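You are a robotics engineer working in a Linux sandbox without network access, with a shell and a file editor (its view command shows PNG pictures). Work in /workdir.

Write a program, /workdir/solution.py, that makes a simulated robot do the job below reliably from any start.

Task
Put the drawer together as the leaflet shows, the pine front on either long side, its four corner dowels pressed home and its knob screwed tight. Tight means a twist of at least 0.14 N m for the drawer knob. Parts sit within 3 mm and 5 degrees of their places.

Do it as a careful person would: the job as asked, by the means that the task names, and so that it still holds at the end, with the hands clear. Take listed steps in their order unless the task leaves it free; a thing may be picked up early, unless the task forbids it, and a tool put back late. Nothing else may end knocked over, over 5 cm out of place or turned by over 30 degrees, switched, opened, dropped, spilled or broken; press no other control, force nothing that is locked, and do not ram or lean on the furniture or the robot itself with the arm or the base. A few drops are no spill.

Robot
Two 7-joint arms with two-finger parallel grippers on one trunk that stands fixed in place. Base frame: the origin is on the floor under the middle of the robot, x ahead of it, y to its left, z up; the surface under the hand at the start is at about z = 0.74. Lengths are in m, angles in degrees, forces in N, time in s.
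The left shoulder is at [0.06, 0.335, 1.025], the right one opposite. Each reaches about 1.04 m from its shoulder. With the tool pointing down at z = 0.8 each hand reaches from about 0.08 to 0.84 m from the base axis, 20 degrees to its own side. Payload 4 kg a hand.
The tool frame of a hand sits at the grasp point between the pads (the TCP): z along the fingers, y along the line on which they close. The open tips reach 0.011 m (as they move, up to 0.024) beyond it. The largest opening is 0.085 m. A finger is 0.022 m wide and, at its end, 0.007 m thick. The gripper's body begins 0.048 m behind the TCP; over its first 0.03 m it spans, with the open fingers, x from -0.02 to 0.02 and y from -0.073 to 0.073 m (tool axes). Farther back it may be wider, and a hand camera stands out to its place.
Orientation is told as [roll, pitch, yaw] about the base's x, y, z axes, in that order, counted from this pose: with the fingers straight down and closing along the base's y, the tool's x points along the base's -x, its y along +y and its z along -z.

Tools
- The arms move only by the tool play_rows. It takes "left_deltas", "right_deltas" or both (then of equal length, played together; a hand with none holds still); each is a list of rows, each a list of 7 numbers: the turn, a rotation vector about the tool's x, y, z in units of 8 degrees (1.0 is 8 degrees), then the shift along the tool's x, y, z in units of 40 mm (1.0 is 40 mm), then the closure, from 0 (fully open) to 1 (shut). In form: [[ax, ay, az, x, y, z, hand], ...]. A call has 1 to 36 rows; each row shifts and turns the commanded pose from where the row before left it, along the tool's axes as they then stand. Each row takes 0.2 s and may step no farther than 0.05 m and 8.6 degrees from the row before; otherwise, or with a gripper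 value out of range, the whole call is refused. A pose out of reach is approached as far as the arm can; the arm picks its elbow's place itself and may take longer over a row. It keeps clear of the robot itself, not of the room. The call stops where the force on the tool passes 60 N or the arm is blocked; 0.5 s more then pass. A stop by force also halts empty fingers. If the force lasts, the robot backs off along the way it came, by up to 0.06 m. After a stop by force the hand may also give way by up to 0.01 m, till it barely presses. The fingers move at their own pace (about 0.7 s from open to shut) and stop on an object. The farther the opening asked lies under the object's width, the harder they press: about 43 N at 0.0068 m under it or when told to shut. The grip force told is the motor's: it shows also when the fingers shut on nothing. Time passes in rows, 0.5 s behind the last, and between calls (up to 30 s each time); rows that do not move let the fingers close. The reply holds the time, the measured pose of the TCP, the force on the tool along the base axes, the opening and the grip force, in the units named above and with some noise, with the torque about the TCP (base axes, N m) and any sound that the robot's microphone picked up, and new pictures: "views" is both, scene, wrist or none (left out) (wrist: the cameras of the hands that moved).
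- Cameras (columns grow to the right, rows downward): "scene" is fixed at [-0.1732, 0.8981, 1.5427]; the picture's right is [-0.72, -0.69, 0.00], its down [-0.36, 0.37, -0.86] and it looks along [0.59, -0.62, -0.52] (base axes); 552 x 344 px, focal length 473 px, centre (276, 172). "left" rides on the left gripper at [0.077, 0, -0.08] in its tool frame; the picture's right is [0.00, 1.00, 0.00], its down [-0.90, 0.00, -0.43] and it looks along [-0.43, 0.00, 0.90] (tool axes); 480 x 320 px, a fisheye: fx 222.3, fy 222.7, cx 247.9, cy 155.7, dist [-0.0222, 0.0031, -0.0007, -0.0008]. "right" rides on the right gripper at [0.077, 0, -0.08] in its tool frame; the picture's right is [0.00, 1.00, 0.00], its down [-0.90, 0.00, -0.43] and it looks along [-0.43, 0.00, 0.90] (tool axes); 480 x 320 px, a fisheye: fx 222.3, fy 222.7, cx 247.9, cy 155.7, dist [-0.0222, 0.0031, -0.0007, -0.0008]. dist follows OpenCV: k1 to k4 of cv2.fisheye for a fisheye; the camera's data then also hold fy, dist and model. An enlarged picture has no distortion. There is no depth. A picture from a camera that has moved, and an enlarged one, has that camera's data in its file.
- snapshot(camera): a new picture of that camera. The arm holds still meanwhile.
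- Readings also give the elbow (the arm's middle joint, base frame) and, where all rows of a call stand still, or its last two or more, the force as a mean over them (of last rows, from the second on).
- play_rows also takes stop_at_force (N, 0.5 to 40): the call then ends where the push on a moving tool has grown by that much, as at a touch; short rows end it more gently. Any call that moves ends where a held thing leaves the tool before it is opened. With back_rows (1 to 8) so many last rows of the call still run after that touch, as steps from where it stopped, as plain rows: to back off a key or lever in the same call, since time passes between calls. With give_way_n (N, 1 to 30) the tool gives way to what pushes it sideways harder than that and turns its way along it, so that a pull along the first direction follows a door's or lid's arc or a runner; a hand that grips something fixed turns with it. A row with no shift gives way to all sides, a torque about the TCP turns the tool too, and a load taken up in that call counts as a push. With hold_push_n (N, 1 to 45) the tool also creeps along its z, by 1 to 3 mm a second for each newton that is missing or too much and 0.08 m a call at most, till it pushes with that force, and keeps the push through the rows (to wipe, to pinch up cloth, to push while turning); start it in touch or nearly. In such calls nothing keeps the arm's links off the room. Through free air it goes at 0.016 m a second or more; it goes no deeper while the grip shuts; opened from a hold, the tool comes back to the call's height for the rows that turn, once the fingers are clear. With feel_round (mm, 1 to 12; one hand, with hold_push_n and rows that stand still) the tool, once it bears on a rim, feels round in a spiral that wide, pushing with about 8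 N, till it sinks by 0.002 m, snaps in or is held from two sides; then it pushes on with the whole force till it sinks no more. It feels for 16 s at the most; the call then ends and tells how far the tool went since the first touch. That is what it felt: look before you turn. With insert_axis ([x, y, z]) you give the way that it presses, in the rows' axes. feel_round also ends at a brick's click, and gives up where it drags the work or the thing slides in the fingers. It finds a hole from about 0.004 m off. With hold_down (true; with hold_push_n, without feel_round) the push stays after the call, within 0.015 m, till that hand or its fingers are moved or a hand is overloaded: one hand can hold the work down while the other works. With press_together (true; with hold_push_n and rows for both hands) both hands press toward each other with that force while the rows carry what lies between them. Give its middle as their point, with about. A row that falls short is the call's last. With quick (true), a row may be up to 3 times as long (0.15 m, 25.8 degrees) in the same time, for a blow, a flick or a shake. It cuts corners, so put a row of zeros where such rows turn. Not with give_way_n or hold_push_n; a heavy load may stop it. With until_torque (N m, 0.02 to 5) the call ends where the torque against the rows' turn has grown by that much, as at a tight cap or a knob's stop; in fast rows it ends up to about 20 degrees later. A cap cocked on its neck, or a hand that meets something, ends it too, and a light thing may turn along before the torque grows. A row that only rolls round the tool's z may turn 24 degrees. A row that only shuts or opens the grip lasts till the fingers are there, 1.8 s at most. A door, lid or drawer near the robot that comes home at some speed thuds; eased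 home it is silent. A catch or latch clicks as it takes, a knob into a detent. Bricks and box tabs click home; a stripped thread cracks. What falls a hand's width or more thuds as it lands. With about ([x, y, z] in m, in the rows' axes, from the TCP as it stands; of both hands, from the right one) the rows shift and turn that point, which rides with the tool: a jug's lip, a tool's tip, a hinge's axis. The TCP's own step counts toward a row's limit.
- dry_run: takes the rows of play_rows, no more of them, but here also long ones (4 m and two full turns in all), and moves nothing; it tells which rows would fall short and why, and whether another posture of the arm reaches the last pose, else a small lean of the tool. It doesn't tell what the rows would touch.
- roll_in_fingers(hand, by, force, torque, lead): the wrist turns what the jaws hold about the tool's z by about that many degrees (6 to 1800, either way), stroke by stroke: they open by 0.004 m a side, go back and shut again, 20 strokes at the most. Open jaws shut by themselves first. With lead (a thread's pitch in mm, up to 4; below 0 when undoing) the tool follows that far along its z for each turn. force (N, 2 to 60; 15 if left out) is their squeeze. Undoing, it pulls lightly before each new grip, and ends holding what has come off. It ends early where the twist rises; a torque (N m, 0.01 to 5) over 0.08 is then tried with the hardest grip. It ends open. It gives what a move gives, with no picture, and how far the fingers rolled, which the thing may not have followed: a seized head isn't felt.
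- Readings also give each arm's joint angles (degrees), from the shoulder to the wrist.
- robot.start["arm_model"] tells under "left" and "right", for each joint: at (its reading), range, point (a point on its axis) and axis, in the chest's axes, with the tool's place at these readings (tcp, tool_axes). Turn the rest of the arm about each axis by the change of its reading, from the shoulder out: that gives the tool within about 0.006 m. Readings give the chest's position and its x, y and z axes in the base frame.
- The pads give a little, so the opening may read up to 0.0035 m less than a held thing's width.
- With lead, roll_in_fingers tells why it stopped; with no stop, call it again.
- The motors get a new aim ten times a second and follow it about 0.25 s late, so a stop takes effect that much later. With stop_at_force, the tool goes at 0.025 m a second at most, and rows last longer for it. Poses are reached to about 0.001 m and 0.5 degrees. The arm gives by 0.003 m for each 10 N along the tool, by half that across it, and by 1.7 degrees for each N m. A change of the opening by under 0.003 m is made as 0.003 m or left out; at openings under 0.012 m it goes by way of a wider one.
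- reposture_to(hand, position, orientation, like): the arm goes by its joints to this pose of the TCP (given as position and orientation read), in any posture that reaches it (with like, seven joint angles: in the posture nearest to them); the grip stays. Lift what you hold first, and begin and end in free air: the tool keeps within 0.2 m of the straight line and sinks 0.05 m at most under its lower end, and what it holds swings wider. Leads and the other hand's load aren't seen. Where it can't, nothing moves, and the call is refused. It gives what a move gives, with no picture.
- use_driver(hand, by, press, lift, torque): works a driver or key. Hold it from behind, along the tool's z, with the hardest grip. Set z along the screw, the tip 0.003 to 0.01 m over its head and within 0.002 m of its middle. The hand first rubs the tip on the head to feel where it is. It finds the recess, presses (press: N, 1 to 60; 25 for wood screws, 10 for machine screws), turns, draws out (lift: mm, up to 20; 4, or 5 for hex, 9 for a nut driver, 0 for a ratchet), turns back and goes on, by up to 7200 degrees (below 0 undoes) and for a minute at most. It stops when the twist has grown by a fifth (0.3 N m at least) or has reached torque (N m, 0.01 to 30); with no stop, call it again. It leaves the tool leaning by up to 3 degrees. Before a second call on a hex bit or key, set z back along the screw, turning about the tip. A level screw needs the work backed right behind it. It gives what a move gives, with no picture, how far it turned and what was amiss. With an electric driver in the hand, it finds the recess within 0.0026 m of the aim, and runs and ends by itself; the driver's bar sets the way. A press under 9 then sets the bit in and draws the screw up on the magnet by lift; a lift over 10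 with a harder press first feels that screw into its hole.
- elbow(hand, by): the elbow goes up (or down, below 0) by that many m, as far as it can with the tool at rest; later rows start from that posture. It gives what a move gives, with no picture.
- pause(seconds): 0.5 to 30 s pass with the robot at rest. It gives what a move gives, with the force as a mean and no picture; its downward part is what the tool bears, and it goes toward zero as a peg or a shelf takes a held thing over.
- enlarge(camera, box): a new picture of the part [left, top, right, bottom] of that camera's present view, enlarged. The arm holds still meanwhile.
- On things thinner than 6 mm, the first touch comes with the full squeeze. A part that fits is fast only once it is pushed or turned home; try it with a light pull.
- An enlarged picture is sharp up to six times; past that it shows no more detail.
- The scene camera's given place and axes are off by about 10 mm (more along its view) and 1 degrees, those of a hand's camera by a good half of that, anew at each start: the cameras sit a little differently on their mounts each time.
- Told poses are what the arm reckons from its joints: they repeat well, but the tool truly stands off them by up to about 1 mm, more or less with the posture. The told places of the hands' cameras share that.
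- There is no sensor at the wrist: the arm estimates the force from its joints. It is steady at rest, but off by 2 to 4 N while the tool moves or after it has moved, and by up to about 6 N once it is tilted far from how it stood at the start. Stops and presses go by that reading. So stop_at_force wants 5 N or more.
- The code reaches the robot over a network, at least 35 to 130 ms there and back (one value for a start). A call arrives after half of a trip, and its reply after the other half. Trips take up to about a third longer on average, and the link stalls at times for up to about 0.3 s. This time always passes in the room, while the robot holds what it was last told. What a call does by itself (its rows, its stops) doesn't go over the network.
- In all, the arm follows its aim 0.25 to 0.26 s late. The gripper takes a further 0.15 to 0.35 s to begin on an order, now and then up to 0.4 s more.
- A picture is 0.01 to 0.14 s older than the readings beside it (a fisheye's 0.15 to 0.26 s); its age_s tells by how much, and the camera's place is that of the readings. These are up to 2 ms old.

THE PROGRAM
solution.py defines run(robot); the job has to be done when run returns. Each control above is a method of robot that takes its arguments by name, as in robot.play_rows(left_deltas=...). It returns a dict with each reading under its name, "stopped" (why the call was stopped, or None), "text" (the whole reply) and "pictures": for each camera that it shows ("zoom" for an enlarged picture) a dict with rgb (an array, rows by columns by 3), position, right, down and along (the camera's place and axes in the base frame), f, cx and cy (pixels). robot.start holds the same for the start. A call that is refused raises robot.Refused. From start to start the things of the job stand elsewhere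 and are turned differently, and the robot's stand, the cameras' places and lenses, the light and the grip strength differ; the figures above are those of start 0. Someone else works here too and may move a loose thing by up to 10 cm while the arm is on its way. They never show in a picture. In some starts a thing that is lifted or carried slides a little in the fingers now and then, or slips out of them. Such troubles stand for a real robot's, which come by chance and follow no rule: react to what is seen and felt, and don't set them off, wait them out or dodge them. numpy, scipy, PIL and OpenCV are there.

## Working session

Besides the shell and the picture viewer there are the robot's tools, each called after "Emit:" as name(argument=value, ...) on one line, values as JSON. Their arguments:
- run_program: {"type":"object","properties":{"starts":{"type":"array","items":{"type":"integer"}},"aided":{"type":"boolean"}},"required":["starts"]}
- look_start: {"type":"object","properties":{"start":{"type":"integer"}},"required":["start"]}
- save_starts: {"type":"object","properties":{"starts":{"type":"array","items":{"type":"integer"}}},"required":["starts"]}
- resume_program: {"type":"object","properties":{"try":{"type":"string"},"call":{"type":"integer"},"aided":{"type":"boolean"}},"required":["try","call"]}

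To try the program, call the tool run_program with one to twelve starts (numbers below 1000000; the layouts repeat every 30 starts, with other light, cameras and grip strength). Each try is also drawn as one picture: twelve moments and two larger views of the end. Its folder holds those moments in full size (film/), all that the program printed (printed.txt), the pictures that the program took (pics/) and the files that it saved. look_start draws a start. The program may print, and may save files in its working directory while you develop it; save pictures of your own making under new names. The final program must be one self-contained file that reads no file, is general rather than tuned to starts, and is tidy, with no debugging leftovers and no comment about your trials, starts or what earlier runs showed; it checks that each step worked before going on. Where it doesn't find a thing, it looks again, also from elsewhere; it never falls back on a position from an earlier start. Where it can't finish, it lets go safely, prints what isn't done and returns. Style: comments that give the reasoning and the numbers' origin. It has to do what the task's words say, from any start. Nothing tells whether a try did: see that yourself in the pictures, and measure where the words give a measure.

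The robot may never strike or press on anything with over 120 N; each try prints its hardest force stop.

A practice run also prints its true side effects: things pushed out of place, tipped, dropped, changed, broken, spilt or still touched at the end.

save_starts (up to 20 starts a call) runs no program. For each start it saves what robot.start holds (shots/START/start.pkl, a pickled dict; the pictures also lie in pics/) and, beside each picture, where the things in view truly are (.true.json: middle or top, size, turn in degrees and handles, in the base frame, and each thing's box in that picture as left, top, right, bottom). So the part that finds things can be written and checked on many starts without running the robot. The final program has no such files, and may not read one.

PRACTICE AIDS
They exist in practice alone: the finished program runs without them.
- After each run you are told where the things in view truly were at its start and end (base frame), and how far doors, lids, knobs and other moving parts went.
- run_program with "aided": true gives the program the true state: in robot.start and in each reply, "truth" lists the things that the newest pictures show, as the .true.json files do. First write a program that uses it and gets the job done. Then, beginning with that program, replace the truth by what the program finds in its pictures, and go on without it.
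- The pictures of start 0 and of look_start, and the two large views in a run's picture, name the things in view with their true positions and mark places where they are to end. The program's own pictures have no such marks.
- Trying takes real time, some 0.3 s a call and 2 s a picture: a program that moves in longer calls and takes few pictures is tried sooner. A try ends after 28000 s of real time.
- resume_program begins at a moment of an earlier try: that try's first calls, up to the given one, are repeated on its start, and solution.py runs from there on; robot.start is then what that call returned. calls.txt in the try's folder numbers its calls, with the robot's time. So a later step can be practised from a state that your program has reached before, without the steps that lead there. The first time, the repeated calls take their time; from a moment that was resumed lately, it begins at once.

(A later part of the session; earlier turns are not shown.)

```bash
cd /workdir && cat src/f_search.py
```

```text
# ---------------------------------------------------------------- seeking a part whose place is not known

FLIPS = np.array([np.eye(4), turn("x", 180), turn("y", 180), turn("z", 180)])      # these leave a box as it is


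def pick_apart(order, features, count):
    """The first `count` of `order` whose features differ by more than 1 from all those taken before."""
    taken = []
    while len(order) and len(taken) < count:
        taken.append(order[0])
        order = order[norm(features[order] - features[order[0]], axis=1) > 1]
    return np.array(taken, int)


class Sketch:
    """The straight edges of a picture that no known thing accounts for."""
    BINS = 12       # of direction

    def __init__(self, view, known):
        self.view = view
        logs = np.log(cv2.GaussianBlur(view.image, None, 0.8) + 25)
        layers = (logs.mean(2) - 3.2) * 104, (logs[..., 0] - logs[..., 2]) * 170 + 100       # brightness and warmth
        found = [cv2.createLineSegmentDetector().detect(layer.clip(0, 255).astype(np.uint8))[0] for layer in layers]
        segments = np.vstack([np.zeros((0, 2, 2))] + [lines.reshape(-1, 2, 2) + 0.5 for lines in found if lines is not None])
        segments = segments[norm(segments[:, 1] - segments[:, 0], axis=1) > 8]
        edges = Edges(view, known, [])
        self.known = self.nearness(edges.middle[:, None] + edges.along[:, None] * [[-0.6], [0.6]], 2.0)
        samples, along = np.linspace(segments[:, 0], segments[:, 1], 7), segments[:, 1] - segments[:, 0]
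        rays = self.rays(samples[3])
        self.segments = segments[(self.read(self.known, samples, along).mean(0) < 0.5) & (cast(view.hands, view.eye, rays)[1] < 0)]
        self.fresh = self.nearness(self.segments, 2.5)

    def direction(self, along):
        return np.round(np.arctan2(along[..., 1], along[..., 0]) * self.BINS / np.pi).astype(int) % self.BINS

    def nearness(self, segments, tolerance):
        """For each direction a map: 1 on the segments that run about that way, falling off over `tolerance` pixels."""
        maps = np.ones((self.BINS, *self.view.image.shape[:2]), np.uint8)
        for (a, b), direction in zip((segments * 16 - 8).astype(int).tolist(), self.direction(segments[:, 1] - segments[:, 0])):
            for k in (-1, 0, 1):
                cv2.line(maps[(direction + k) % self.BINS], a, b, 0, shift=4)
        return np.exp(-0.5 * (np.array([cv2.distanceTransform(m, cv2.DIST_L2, 3) for m in maps]).clip(0, 50) / tolerance) ** 2)

    def read(self, maps, pixels, along):
        u, v = np.moveaxis(np.clip(pixels, 0, np.array(maps.shape[:0:-1]) - 1).astype(int), -1, 0)
        return maps[self.direction(along), v, u] * self.view.shows(pixels)

    def rays(self, pixels):
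        lens = self.view.picture
        flat = (pixels - [lens["cx"], lens["cy"]]) / lens["f"]
        return unit(np.concatenate([flat, np.ones_like(flat[..., :1])], -1)) @ self.view.camera[:3, :3].T

    def support(self, points, directions):
        pixels = self.view.project(points)
        return self.read(self.fresh, pixels, self.view.project(points + 0.002 * directions) - pixels)


def lines_in_space(sketches, ground):
    """Stretches of line over the table on which the unexplained edges of two or more pictures agree."""
    found = [np.zeros((0, 2, 3))]
    for a, b in itertools.permutations(sketches, 2):
        rays, others = a.rays(a.segments), b.rays(b.segments)
        own, planes = (unit(np.cross(r[:, 0], r[:, 1])) for r in (rays, others))
        reach = (planes @ (b.view.eye - a.view.eye))[:, None] / (np.einsum("nek,mk->nme", rays, planes) + 1e-9)
        ends = (a.view.eye + reach[..., None] * rays[:, None])[(reach > 0.1).all(2) & (reach < 0.7).all(2) & (abs(own @ planes.T) < 0.985)]
        height = ends[..., 2] - ground.table
        found.append(ends[(height > -0.004).all(1) & (height < 0.13).all(1) & (abs(norm(ends[:, 1] - ends[:, 0], axis=1) - 0.13) < 0.11)])
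    ends = np.vstack(found)
    ends = ends[ground.height(ends.mean(1), 3) < ends[..., 2].mean(1) + 0.004]
    along = ends[:, 1] - ends[:, 0]
    support = np.sort([sketch.support(np.linspace(ends[:, 0], ends[:, 1], 9), unit(along)).mean(0) for sketch in sketches], axis=0)
    score = support[:-1].sum(0) ** 2 * norm(along, axis=1) ** 0.7
    return ends[pick_apart(np.argsort(-score), np.c_[ends.mean(1), abs(along) / 2] / 0.004, 50)]


def framed(points, x_axes, rolls):
    """Poses at `points` with these x axes, rolled about them by `rolls` radians."""
    level = unit(np.cross([0.001, 0.002, 1], x_axes))
    y_axes = level * np.cos(rolls)[:, None] + np.cross(x_axes, level) * np.sin(rolls)[:, None]
    poses = np.tile(np.eye(4), (len(points), 1, 1))
    poses[:, :3] = np.stack([x_axes, y_axes, np.cross(x_axes, y_axes), points], -1)
    return poses


def guesses_by_edges(shape, sketches, ground):
    """Lays the long edges of `shape` on lines in space at random, then breeds the poses that match best."""
    random, count = np.random.default_rng(0), 120000
    lines = lines_in_space(sketches, ground)
    if not len(lines):
        return []
    lines = lines[(random.random(count) ** 1.5 * len(lines)).astype(int)]
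    poses = framed(lines.mean(1), unit(lines[:, 1] - lines[:, 0]) * random.choice([-1, 1], (count, 1)), random.uniform(0, 2 * np.pi, count))
    spots = shape.bounds[1] * random.choice([-1, 1], (count, 3))
    spots[:, 0] = random.uniform(-1, 1, count) * np.maximum(shape.bounds[1, 0] - norm(lines[:, 1] - lines[:, 0], axis=1) / 2, 0.004)
    poses[:, :3, 3] -= np.einsum("nij,nj->ni", poses[:, :3, :3], spots)

    lengths = norm(shape.lines[:, 1] - shape.lines[:, 0], axis=1)
    which = np.repeat(np.arange(len(lengths)), np.round(np.sqrt(lengths / (6 * MM)) * (lengths > 5 * MM)).astype(int))
    along = shape.lines[which, 1] - shape.lines[which, 0]
    part = (np.arange(len(which)) - np.searchsorted(which, which) + 0.5) / np.bincount(which)[which]
    points, faces, weight = shape.lines[which, 0] + along * part[:, None], shape.corners[which], np.sqrt(lengths[which])

    def rate(batch):
        places, directions, score = carry_all(batch, points), unit(along) @ batch[:, :3, :3].transpose(0, 2, 1), 0
        for sketch in sketches:
            eyes = np.einsum("ni,nij->nj", sketch.view.eye - batch[:, :3, 3], batch[:, :3, :3])
            facing = (np.einsum("nj,pfj->npf", eyes, faces) > np.einsum("pj,pfj->pf", points, faces)).any(2)
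            score = score + (sketch.support(places, directions) * facing) @ weight
        return score

    corners = skin(shape.bounds[None], 1.0)
    for size, kept in ((1.0, 400), (0.7, 200), (0.5, 120), (0.3, 60), (0.0, 14)):
        poses = poses[carry_all(poses, corners)[..., 2].min(1) > ground.table - 0.005]
        poses = poses[:60000][ground.bears(poses[:60000], points[::3], 0.008)][:30000]
        if not len(poses):
            return []
        scores = np.concatenate([rate(poses[first:first + 2000]) for first in range(0, len(poses), 2000)])
        features = np.c_[poses[:, :3, 3] / 0.005, poses[:, :3, 0] / 0.05, poses[:, :3, 1] / 0.2]
        poses = poses[pick_apart(np.argsort(-scores)[:4000], features, kept)]
        if size:
            steps = np.tile(np.eye(4), (len(poses), 20, 1, 1))
            noise = random.normal(size=(len(poses), 16, 6)) * size
            steps[:, 4:, :3, :3] = Rotation.from_rotvec((noise[..., 3:] * [0.1, 0.015, 0.015]).reshape(-1, 3)).as_matrix().reshape(-1, 16, 3, 3)
            steps[:, 4:, :3, 3], steps[:, :4] = noise[..., :3] * [4 * MM, 1.2 * MM, 1.2 * MM], FLIPS
            poses = (poses[:, None] @ steps).reshape(-1, 4, 4)
    return list(poses)


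def colour_layer(shape, view, known):
    """A view that shows how yellow things are (for the knob), or how much redder than what lies round them (for a dowel)."""
    red, green, blue = np.moveaxis(np.log(cv2.GaussianBlur(view.image, None, 1.5) + 12), -1, 0)
    if shape is KNOB:
        layer = green - blue - 0.7 * (red - green)
        layer -= np.median(layer)
    else:
        layer = (red - green - 0.4 * (green - blue)) * 200 + 100
        width = int(view.picture["f"] * 0.036) * 2 + 1      # three dowels, from 0.25 m
        layer = (layer - cv2.medianBlur(layer.clip(0, 255).astype(np.uint8), width)) / 40
    for thing in known:
        for block in np.r_[thing.shape.boxes, thing.shape.pegs] if thing.shape.stuff == shape.stuff else []:
            if np.ptp(block[:, 2]) > 5 * MM:        # all but the trough's floor
                outline = view.project(carry(thing.pose, skin(block[None] + [[-MM], [MM]], 1.0)))
                cv2.fillConvexPoly(layer, cv2.convexHull(outline.clip(-3000, 3000).astype(np.int32)), 0.0)
    view = copy(view)
    view.image = np.dstack([np.clip(layer, -0.5, 0.5)] * 3)       # so that no single view decides
    return view


def in_walls(points, known):
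    """Which points lie in a wall or its grooves. These are as dark and as wide as a dowel."""
    walls = [thing for thing in known if thing.shape in (SIDE, BACK, FRONT)]
    return sum((inside(wall.shape.bounds[None], carry(inv(wall.pose), points), MM) for wall in walls), np.zeros(np.shape(points)[:-1])) > 0


def guesses_by_colour(shape, views, known, ground):
    """Finds the places in space that have the colour of the knob, or of a dowel, in all views."""
    layers = [colour_layer(shape, view, known) for view in views]

    def colour(points):
        """The mean over the views but the worst, in which the thing may be hidden."""
        pixels = [view.project(points) for view in layers]
        seen = np.sort([view.sample(p)[..., 0] * view.shows(p) for view, p in zip(layers, pixels)], axis=0)
        return (seen[len(views) > 2:].mean(0) + 0.3 * seen[0]) * ~in_walls(points, known)

    middle = np.mean([view.eye + view.camera[:3, 2] * (ground.table + 0.04 - view.eye[2]) / view.camera[2, 2] for view in views], 0)
    grid = np.mgrid[-0.2:0.2:0.003, -0.2:0.2:0.003, 0.003:0.1:0.003].reshape(3, -1).T + [*middle[:2], ground.table]
    grid = grid[(grid[:, 2] > ground.height(grid, 3)) & (grid[:, 2] < ground.height(grid, 2) + 0.025)]
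    grid = grid[:len(grid) // 100 * 100].reshape(-1, 100, 3)
    scores, grid = colour(grid).ravel(), grid.reshape(-1, 3)
    peaks = grid[pick_apart(np.argsort(-scores)[:6000], grid / 0.025, 4 if shape is KNOB else 16)]
    if shape is DOWEL:
        random, count = np.random.default_rng(0), 6000 * len(peaks)
        axes = unit(random.normal(size=(count, 3)) * np.c_[np.ones((count, 2)), random.choice([0, 1], count)])       # half of them level
        middles = np.repeat(peaks, 6000, 0) + axes * random.uniform(-0.02, 0.02, (count, 1)) + random.normal(size=(count, 3)) * 2 * MM
        poses = framed(middles, axes, np.zeros(count)) @ turn("y", 90)
        rated = np.concatenate([colour(carry_all(some, np.linspace([0, 0, -0.02], [0, 0, 0.02], 11))).mean(1) for some in np.split(poses, len(peaks))])
        return list(poses[pick_apart(np.argsort(-rated)[:20000], np.c_[middles / 0.02, abs(axes) / 0.5], 14)])
    # The knob stands on either end, or lies with its axis 70 degrees from upright.
    tilts, found = [(0, 0), (0, 180), *itertools.product(range(0, 360, 30), [70]), *itertools.product(range(0, 360, 60), (35, 110))], []
    for peak in peaks:
        near = grid[(norm(grid - peak, axis=1) < 0.02) & (scores > 0.8 * scores[norm(grid - peak, axis=1) < 0.02].max())].mean(0)
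        poses = np.array([shift(*near) @ turn("z", azimuth) @ turn("y", tilt) @ up(-2 * MM) for azimuth, tilt in tilts])
        poses[:, 2, 3] -= np.clip(ground.gap(poses, shape.points), -8 * MM, 8 * MM)
        found += list(poses)
    return found


def search(part, views, known, ground, hints=()):
    """The pose of `part` that best explains what the views show beyond the known things, and the share of its edges seen.
    `hints` are slots and holes, where it may stand although that is inside the ground."""
    shape, sketches = part.shape, [Sketch(view, known) for view in views]

    def judged(pose, doubt):
        thing = part.at(fit([part.at(pose)], known, views, pose, doubt, 20) @ pose)
        seen = expected = 0.0
        for sketch in sketches:
            edges = Edges(sketch.view, [thing], known)
            weight = edges.weight * (1 - sketch.read(sketch.known, edges.middle, edges.along))
            seen, expected = seen + edges.shown() @ weight, expected + weight.sum()
        possible = ground.bears(thing.pose[None], shape.points, 0.004)[0] and not in_walls(thing.middle, known) or any(
            norm((inv(hint) @ thing.pose)[:2, 3]) < 3 * MM and abs(hint[:3, 2] @ thing.pose[:3, 2]) > 0.98 for hint in hints)
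        return (seen - 0.5 * expected) * possible, seen / (expected + 1e-9) * possible, thing.pose

    if isinstance(shape, Turned):
        results = [judged(pose, [3, 3, 3, 10, 10, 0.01]) for pose in [*hints, *guesses_by_colour(shape, views, known, ground)]]
        flips = FLIPS[:1]
    else:
        results = [judged(pose, [3, 1.5, 1.5, 4, 1, 1]) for pose in [*hints, *guesses_by_edges(shape, sketches, ground)]]
        flips = FLIPS
    if not results:
        return None, 0.0
    best = max(results, key=lambda result: result[0])[2]
    score, share, pose = max(results + [judged(best @ flip, [4, 1, 1, 2, 0.5, 0.5]) for flip in flips], key=lambda result: result[0])
    return pose, share * (score > 3 or share < 0.6)


def wrong_way_round(part, others, views):
    """Whether a panel's grooves and notches are clearly elsewhere than they are believed to be."""
    if isinstance(part.shape, Turned):
        return False
    scores = [expected * (share - 0.5) for expected, share in (evidence([part.at(part.pose @ flip)], others, views) for flip in FLIPS)]
    return max(scores) > scores[0] + 4
```

```bash
cd /workdir && cat src/g_scene.py
```

```text
# ---------------------------------------------------------------- what is where

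class Mishap(Exception):
    """A step did not go as planned; the robot looks again and tries anew."""


class Part(Thing):
    """`seat`: its pose in the drawer. Heights over the seat, along its z: `entry`, where it can first
    touch the drawer, and `release`, where the fingers let go. `slot`: its place on the board, where it is sought first."""

    def __init__(self, name, shape, seat, entry, release, slot):
        super().__init__(name, shape, None)
        self.seat, self.entry, self.release, self.slot = seat, entry * MM, release * MM, slot
        self.lost = self.seated = self.jammed = False
        self.refusals = 0


def kit():
    """The parts in the leaflet's order. The front goes on the robot's side, where its knob can be turned."""
    return [Part("right side", SIDE, place(0, -109, 24), 10, 0, place(135, 267, 18)),
            Part("left side", SIDE, place(0, 109, 24, 180), 10, 0, place(135, 315, 18, 180)),
            Part("back", BACK, place(64, 0, 24, 90), 24, 0, place(55, -240, 18)),
            Part("front", FRONT, place(-64, 0, 24, -90), 24, 0, place(55, -310, 9) @ turn("x", -90)),
            *[Part(f"dowel {n + 1}", DOWEL, place(64 * sx, 109 * sy, 28), 41.5, 19, place(125 + 25 * sx, 193 + 19 * sy, 16.5))
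              for n, (sx, sy) in enumerate(SIGNS[2:] + SIGNS[:2])],
            *[Part(f"long divider {n + 1}", LONG, place(x, 0, 22, 90), 48, 0, place(55, y, 16)) for n, (x, y) in enumerate(((30, -160), (-30, -198)))],
            *[Part(f"short divider {n + 1}", SHORT, place(0, y, 22), 48, 0, place(-30, 201 + 38 * n, 16)) for n, y in enumerate((-76, -26, 26, 76))],
            Part("trough", TROUGH, place(0, 0, 37, 90), 16, 6, place(150, 0, 0, 90)),
            Part("knob", KNOB, place(-82, 0, 24) @ turn("y", -90), 11, 4.8, place(-70, 160, 3))]


# A picture for the calibration: the tool's pose as read, the camera's nominal place on it, and points with their pixels.
Sighting = namedtuple("Sighting", "view tool lens marks pixels")
HELD_DOWN_BY = {SIDE: (BACK, FRONT), BACK: (DOWEL,), FRONT: (DOWEL,), LONG: (SHORT,), SHORT: (TROUGH,), TROUGH: ()}


def corners_of(thing, margin=0.0):
    return carry(thing.pose, skin(thing.shape.bounds[None] + [[-margin], [margin]], 1.0))


def levelled(pose, height):
    return shift(*pose[:2, 3], height) @ turn("z", heading(pose[:3, 0]))


def toward(azimuth, elevation):
    return (turn("z", azimuth) @ turn("y", -elevation))[:3, 0]


class Scene:
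    """Keeps track of the things on the table, and moves the hands round them."""

    def __init__(self, robot):
        readings = dict(robot.start)
        self.hands = [Hand(robot, readings, name) for name in ("left", "right")]
        self.lenses = {hand: View(robot.start["pictures"][hand.name], hand, []) for hand in self.hands}
        self.parts = kit()
        self.bottom, self.board, self.racks = Thing("bottom", BOTTOM, None), Thing("board", BOARD, None), Thing("racks", RACKS, None)
        self.loads = {}     # hand: (part, its pose in the tool's frame)

    def other(self, hand):
        return self.hands[hand is self.hands[0]]

    def things(self, *left_out):
        for hand, (part, held) in self.loads.items():
            part.pose = hand.pose @ held
        return [thing for thing in [self.board, self.racks, self.bottom] + [part for part in self.parts if not part.lost] if thing not in left_out]

    def ground(self, *left_out):
        return Ground(self.things(*left_out, *[part for part, _ in self.loads.values()]), self.board.pose)

    def drawer(self):
        return [self.bottom] + [part for part in self.parts if part.seated and isinstance(part.shape, Blocks)]

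    # ---- moving

    def rest_pose(self, hand):
        return aiming([0.36, 0.42 * hand.side, 1.0], 0)

    def course(self, hand, goal, ground, width=0.0):
        """The height at which the hand and its load clear all that lies on the way to `goal`, and whether the other hand is in that way."""
        points, berth, other = hull_at(max(width, hand.width)).points, 0.03, self.other(hand)
        if hand in self.loads:
            part, held = self.loads[hand]
            points, berth = np.r_[points, carry(held, part.shape.points[::3])], 0.016
        route = np.array([hand.aim, *hand.route(hand.aim, goal)])
        height = (route[:, 2, 3] + berth - ground.gap(route, points, 2)).max()
        path = [up(max(0, height - pose[2, 3])) @ pose for pose in route[1:]] + [goal]
        return height, any(clash(other.aim, other.width, pose, points, 0.035) or arms_meet(hand, pose, other, other.aim) for pose in path)

    def travel(self, hand, goal, width=None, yielding=True, ground=None):
        """Takes the hand over everything in the way to `goal`; the other hand steps aside if need be."""
        ground, other = ground or self.ground(), self.other(hand)
        for attempt in range(3):
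            height, blocked = self.course(hand, goal, ground, width or 0.0)
            if blocked and yielding:
                self.park(other, ground)
            if width is not None and ground.gap(hand.aim, hull_at(width).points, 1) < 0:       # no room to open here
                hand.go(up(max(0, height - hand.aim[2, 3])) @ hand.aim)
            start = up(max(0, height - hand.aim[2, 3])) @ hand.aim
            stopped = hand.travel(goal, height, width=width, rest=2)
            if stopped:     # with a joint at its end, the way back is the only sure one
                self.check(hand, SHORT_OF not in stopped and stopped)
                hand.travel(start, height)
            hand.raise_elbow()
            if not stopped and (attempt == 2 or not hand.wound):
                return
            if stopped and "other arm" in stopped:
                other.raise_elbow()
                if yielding:
                    self.park(other, ground)
            elif attempt < 2:
                self.unwind(hand)
        hand.failures.append(goal)
        raise Mishap(f"the {hand.name} arm cannot get there")

    def arrives(self, hand, vantage, ground=None):
        """Whether the open hand got to a place to look from; one of those less does no harm."""
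        try:
            self.travel(hand, vantage, OPENING, ground=ground)
        except Mishap:
            return False
        return True

    def park(self, hand, ground=None):
        self.travel(hand, self.rest_pose(hand), yielding=False, ground=ground)

    def unwind(self, hand):
        """Takes up the usual posture again. On the way the tool may stray by 0.2 m and sink by 0.05 m, so that is done at the place of rest."""
        rest = self.rest_pose(hand)
        hand.travel(rest, max(rest[2, 3], hand.aim[2, 3] + 0.03))
        try:
            if hand.aim[2, 3] > rest[2, 3] - 0.04:
                hand.reposture(rest)
        except hand.robot.Refused as refusal:
            log("REFUSED", refusal)

    @staticmethod
    def check(hand, stopped):
        if stopped:
            raise Mishap(f"the {hand.name} hand was stopped: {stopped}")

    # ---- looking

    def look(self, hand, points=None):
        """A picture by the hand's camera, enlarged round `points` (six times at most)."""
        if points is None:
            return View(hand.call("snapshot", camera=hand.name)["pictures"][hand.name], hand, self.hands)
        lens = self.lenses[hand].through(hand.pose @ hand.mount @ CAMERA)
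        size = np.array(lens.image.shape[1::-1])
        pixels = np.clip(lens.project(points), 0, size)
        half = np.clip(np.ptp(pixels, axis=0).max() / 2 + 4, 40, size[1] / 2)
        middle = np.clip((pixels.min(0) + pixels.max(0)) / 2, half, size - half)
        frame = [int(corner) for corner in np.r_[middle - half, middle + half]]
        return View(hand.call("enlarge", camera=hand.name, box=frame)["pictures"]["zoom"], hand, self.hands)

    def find_bottom(self):
        """The bottom is the one light rectangle of its size on dark ground. Sought in a wide picture,
        redrawn as from straight above at 2 mm a pixel, on a table that is about 0.74 m high."""
        xs, ys, level = np.arange(0.25, 1.0, 0.002), np.arange(-0.55, 0.55, 0.002), 0.764
        points = np.stack(np.meshgrid(xs, ys, [level], indexing="ij"), -1)[:, :, 0]
        unknown = Ground([], shift(0.7, 0, level + 0.1))       # till the kit has been seen, it is taken to stand 0.1 m high everywhere
        for hand, x, y in zip(self.hands[::-1] * 2, (0.47, 0.47, 0.55, 0.55), (-0.05, 0.05, -0.25, 0.25)):
            for mover, goal in ((self.other(hand), self.rest_pose(self.other(hand))), (hand, aiming([x, y, 1.03], 0, 25))):
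                self.travel(mover, goal, OPENING, ground=unknown)
            view = self.look(hand)
            pixels = view.project(points)
            red, _, blue = np.moveaxis(view.sample(pixels), -1, 0)
            woody = (np.log(np.maximum(red - 0.5 * blue, 25)) - np.log(25)) * view.shows(pixels)
            matches, yaws = [], np.arange(-45, 46, 2)
            for yaw in yaws:
                x, y = np.tensordot(turn("z", -yaw)[:2, :2], np.mgrid[-75:76, -75:76] * 2, 1)
                rim = np.maximum(abs(x) - 70, abs(y) - 115)
                inner, outer = rim < -2, (rim > 2) & (rim < 14)
                matches.append(cv2.filter2D(woody, -1, inner / inner.sum() - outer / outer.sum()))
            yaws, places, found = yaws[np.argmax(matches, 0)].ravel(), points.reshape(-1, 3), []
            for peak in pick_apart(np.argsort(-np.max(matches, 0).ravel()), places / 0.08, 5):
                guess = Thing("bottom", BOTTOM, shift(*places[peak]) @ turn("z", yaws[peak]))
                pose = fit([guess], [], [view], guess.pose, [4, 4, 3, 0.3, 0.3, 1.5]) @ guess.pose
                expected, share = evidence([guess.at(pose)], [], [view])
                found.append((share * (expected > 40), pose))
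            share, pose = max(found, key=lambda result: result[0])
            if share > 0.55:
                return levelled(pose, level)
        raise Mishap("the drawer's bottom is not to be seen")

    def views_round_bottom(self, corners):
        for hand in self.hands[::-1]:
            for twist, tilt, distance in ((0, 12, 0.27), (70, 5, 0.24), (50, 45, 0.23), (0, 48, 0.25), (-50, 45, 0.23), (-70, 5, 0.24), (0, -5, 0.21)):
                pose = aiming([0, 0, 0], heading(self.bottom.middle - hand.shoulder) + twist, tilt) @ CAMERA @ turn("x", 8)
                pose[:3, 3] = self.bottom.middle - distance * pose[:3, 2]
                pose = pose @ turn("x", -8) @ inv(CAMERA)
                if strain(hand, pose) < 6 and self.arrives(hand, pose):
                    yield self.look(hand, carry(self.bottom.pose, corners * 1.2))

    def sighting(self, thing, others, view, marks, nudges, doubt):
        """A list with the pixels at which a view shows `marks` of the board's frame, going by the edges of `thing`; empty if these do not show."""
        poses = [fit([thing.at(guess)], others, [view], guess @ shift(*marks.mean(0)), [doubt] * 3 + [doubt / 7.5] * 2 + [doubt / 5], 60) @ guess
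                 for guess in nudges @ thing.pose]
        (expected, share), pose = max(((evidence([thing.at(pose)], others, [view]), pose) for pose in poses), key=lambda result: result[0][1])
        hand = self.hands[view.name == "right"]
        sighting = Sighting(view, shift(*-hand.bias) @ view.tool, inv(view.tool @ hand.mount) @ view.camera, marks, view.project(carry(pose, marks)))
        return [sighting] * bool(share > 0.62 and expected > 40)

    def calibrate(self):
        """The cameras sit some millimetres off on their mounts, and the arms disagree by one or two.
        Both follow from views of the bottom with the hands turned and tilted in different ways."""
        corners = skin(BOTTOM.bounds[None] * [1, 1, 0], 1.0)
        # Two cameras that are not yet calibrated may disagree by 25 mm, which is more than one fit bridges.
        nudges = np.array([shift(x, y) for x, y in itertools.product((-0.016, 0, 0.016), repeat=2)])
        sightings = [found for view in self.views_round_bottom(corners) for found in self.sighting(self.bottom, [], view, corners, nudges, 6)]
        if min(sum(found.view.name == hand.name for found in sightings) for hand in self.hands) < 3:
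            raise Mishap("the cameras could not be calibrated")
        self.adjust(sightings)
        # Cameras that are turned about the vertical pass for a turned bottom; the racks at the board's ends tell the two apart.
        for middle in np.array([[55, -240, 5], [55, 240, 5]]) * MM:
            for view in self.views_round(carry(self.board.pose, middle), 0.15):
                sightings += self.sighting(self.racks, self.things(self.racks), view, middle + corners * 0.7, np.eye(4)[None], 2.5)
        self.adjust(sightings)

    def adjust(self, sightings):
        """Sets the cameras' mounts, the arms' disagreement and the board's pose so that all sightings agree."""
        def unpack(x):      # millimetres and degrees
            left, right, board = (shift(*x[k:k + 3] * MM) @ spin(x[k + 3:k + 6]) for k in (0, 6, 12))
            mounts = {"left": about(CAMERA[:3, 3], left), "right": about(CAMERA[:3, 3], right)}
            return mounts, self.board.pose @ board, {"left": x[18:] * MM, "right": -x[18:] * MM}

        def misfit(x):
            mounts, board, biases = unpack(x)
            errors = [view.through(shift(*biases[view.name]) @ tool @ mounts[view.name] @ lens).project(carry(board, marks)) - pixels
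                      for view, tool, lens, marks, pixels in sightings]
            return np.r_[np.ravel(errors) / 0.7, x / np.array(([6] * 3 + [1] * 3) * 2 + [20, 20, 10, 0.1, 0.1, 3] + [1.5] * 3)]

        rough = least_squares(misfit, np.zeros(21), loss="soft_l1").x
        mounts, pose, biases = unpack(least_squares(misfit, rough, loss="cauchy", f_scale=1.5).x)       # this shuts a false sighting out
        for hand in self.hands:
            hand.mount, hand.bias, hand.aim = mounts[hand.name], biases[hand.name], shift(*biases[hand.name] - hand.bias) @ hand.aim
        self.lay_out(levelled(pose, pose[2, 3]))

    def lay_out(self, pose):
        """Expects the kit on a board at `pose`; the surveys then check each part."""
        self.board.pose = self.racks.pose = self.bottom.pose = pose
        for part in self.parts:
            part.pose = pose @ part.slot

    def register(self, views, anchors, doubt):
        """Corrects each view's camera by things whose places are known. That takes out what the arms
        misreckon in that posture: `doubt` mm, and a sixth as many degrees."""
        others = self.things(*anchors)
        return [view.through(inv(fit(anchors, others, [view], view.camera, [doubt] * 3 + [doubt / 6] * 3, 20)) @ view.camera) for view in views]

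    def follow(self, anchors, riders, views, frame, doubt):
        """Moves `riders` if the views show `anchors` clearly better a few millimetres away."""
        others = self.things(*anchors)
        motion = fit(anchors, others, views, frame, doubt, 80)
        pose = motion @ self.bottom.pose
        if doubt[2] > 1 and abs(carry(pose, skin(BOTTOM.bounds[None] * [1, 1, 0], 1.0))[:, 2] - self.board.middle[2]).max() < 3 * MM:
            motion = levelled(pose, self.board.middle[2]) @ inv(self.bottom.pose)       # a stop would raise it by 6 mm
        (_, before), (expected, after) = (evidence([thing.at(by @ thing.pose) for thing in anchors], others, views) for by in (np.eye(4), motion))
        log("  follow", anchors[0].name, dp(motion @ frame, frame), np.round([expected, before * 100, after * 100]))
        if after - before > max(0.06, 15 / (expected + 1)):
            for thing in riders:
                thing.pose = motion @ thing.pose

    def follow_drawer(self, views, frame, doubt):
        self.follow(self.drawer(), [self.bottom] + [part for part in self.parts if part.seated], views, frame, doubt)

    def view_from(self, centre, radius, slants, favoured):
        """A list with an enlarged picture of a region, taken from one of the directions `slants`
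        by the hand that gets there best; it is empty if neither does."""
        ground, options = self.ground(), []
        for hand in self.hands if len(slants) else []:
            poses, cost = vantages(hand, centre, centre + max(0.2, 1.9 * radius) * slants, ground)
            cost += norm(poses[:, :3, 3] - hand.aim[:3, 3], axis=1) - 30 * unit((poses @ CAMERA)[:, :3, 3] - centre) @ favoured
            options += [(cost.min(), hand, poses[cost.argmin()])] if len(cost) else []
        if not options:
            return []
        _, hand, pose = min(options, key=lambda option: option[0])
        if norm((self.other(hand).aim[:3, 3] - centre)[:2]) < radius + 0.08:       # it would hide things
            self.park(self.other(hand))
        region = centre + np.vstack([circle(radius, z, 12) for z in (-0.01, min(radius / 2, 0.045))])
        return [self.look(hand, region)] if self.arrives(hand, pose, ground) else []

    def views_round(self, centre, radius):
        views = []
        for azimuth in (180, 270, 0, 90):
            slants = np.array([toward(azimuth + aside, elevation) for elevation in (50, 60, 70, 80) for aside in (-25, 0, 25)])
            views += self.view_from(centre, radius, slants, toward(azimuth, 55))
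        return views

    def survey(self, centre, radius=0.15):
        """Looks at a region from four sides: seeks the lost parts there, and makes sure that the others are where they were."""
        views = self.views_round(centre, radius)
        if len(views) < 2:
            return
        # The board can slide on the table. The drawer can slide between its stops, or ride up on one.
        self.follow([self.racks], [self.board, self.racks, self.bottom, *self.parts], views, self.board.pose, [2, 2, 0.01, 0.01, 0.01, 0.6])
        self.follow_drawer(views, self.bottom.pose, [2, 2, 2, 0.9, 1.2, 0.6])
        views = self.register(views, [thing for thing in self.things(self.board) if isinstance(thing.shape, Blocks)], 0.6)
        near = [part for part in self.parts if not part.lost and not self.fixed(part) and norm((part.middle - centre)[:2]) < radius]
        self.seek([part for part in self.parts if part.lost], views)       # first, since these may lie on the others
        for part in near:
            self.confirm(part, views)
        self.seek([part for part in near if part.lost], views)

    def fixed(self, part):
        """Whether a part is in its seat and cannot have left it."""
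        return part.seated and (isinstance(part.shape, Turned) or any(other.seated and other.shape in HELD_DOWN_BY[part.shape] for other in self.parts))

    def seek(self, parts, views):
        for part in parts:
            kin = [other for other in self.parts if other.shape is part.shape]
            hints = [self.board.pose @ other.slot for other in kin] + [self.seat(other) for other in kin if not self.gapes(other, views)]
            pose, share = search(part, views, self.things(), self.ground(), hints)
            if isinstance(part.shape, Turned) and share > 0.35:      # too small to show well in wide pictures
                slants = np.array([toward(azimuth, elevation) for azimuth in range(0, 360, 20) for elevation in (45, 60, 75)])
                slants = slants[cast(self.things(), pose[:3, 3] + [0, 0, 3 * MM], slants)[1] < 0]
                closer = self.view_from(pose[:3, 3], 0.03, slants, [0, 0, -0.1])
                pose, share = search(part, views + closer, self.things(), self.ground(), [pose, *hints])
            if share > 0.5:
                part.pose, part.lost = pose, False

    def gapes(self, part, views):
        """Whether a dowel's hole is empty. Its rim passes for a dowel's; but it has a third of the brightness of the wood round it, a dowel two thirds."""
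        if part.shape is not DOWEL:
            return False
        points, contrasts = carry(self.seat(part), np.r_[circle(1.2, 21.8, 8), circle(4.8, 20, 16)] * MM), []
        for view in views:
            pixels, rays = view.project(points), points - view.eye
            free = view.shows(pixels) & (cast(self.things(part) + view.hands, view.eye, unit(rays))[0] > norm(rays, axis=1) - 2 * MM)
            if free[:9].all() and free.mean() > 0.8:
                logs = np.log(view.sample(pixels[:, None])[:, 0] + 12).mean(1)
                contrasts.append(np.median(logs[:9]) - np.median(logs[9:][free[9:]]))
        return bool(contrasts) and np.mean(contrasts) < -0.68

    def confirm(self, part, views):
        """Refits a part near where it should be. Parts that are there show 70 to 90 % of their edges."""
        others = self.things(part)
        pose = fit([part], others, views, part.pose, [1.5, 1.5, 1.5, 2, 1, 1], 20) @ part.pose
        (_, before), (expected, share) = (evidence([part.at(guess)], others, views) for guess in (part.pose, pose))
        if expected < 5:
            return
        if max(before, share) < (0.55 if len(views) > 1 and not part.seated else 0.42):
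            part.lost, part.seated = True, False
        elif not part.seated or (self.off_seat(part, pose) > 3 * MM and share > before + 0.2):
            part.pose, part.seated = pose, False

    def seat(self, part, height=0.0):
        return self.bottom.pose @ part.seat @ up(height)

    def height(self, part):
        return (inv(self.seat(part)) @ part.pose)[2, 3]

    def off_seat(self, part, pose, height=0.0):
        """How far the part's farthest end is from where it belongs."""
        ends = skin(part.shape.bounds[None] * ([0, 0, 1] if isinstance(part.shape, Turned) else 1), 1.0)
        return min(norm(carry(pose, ends) - carry(self.seat(part, height) @ twin, ends), axis=1).max() for twin in part.shape.twins)
```

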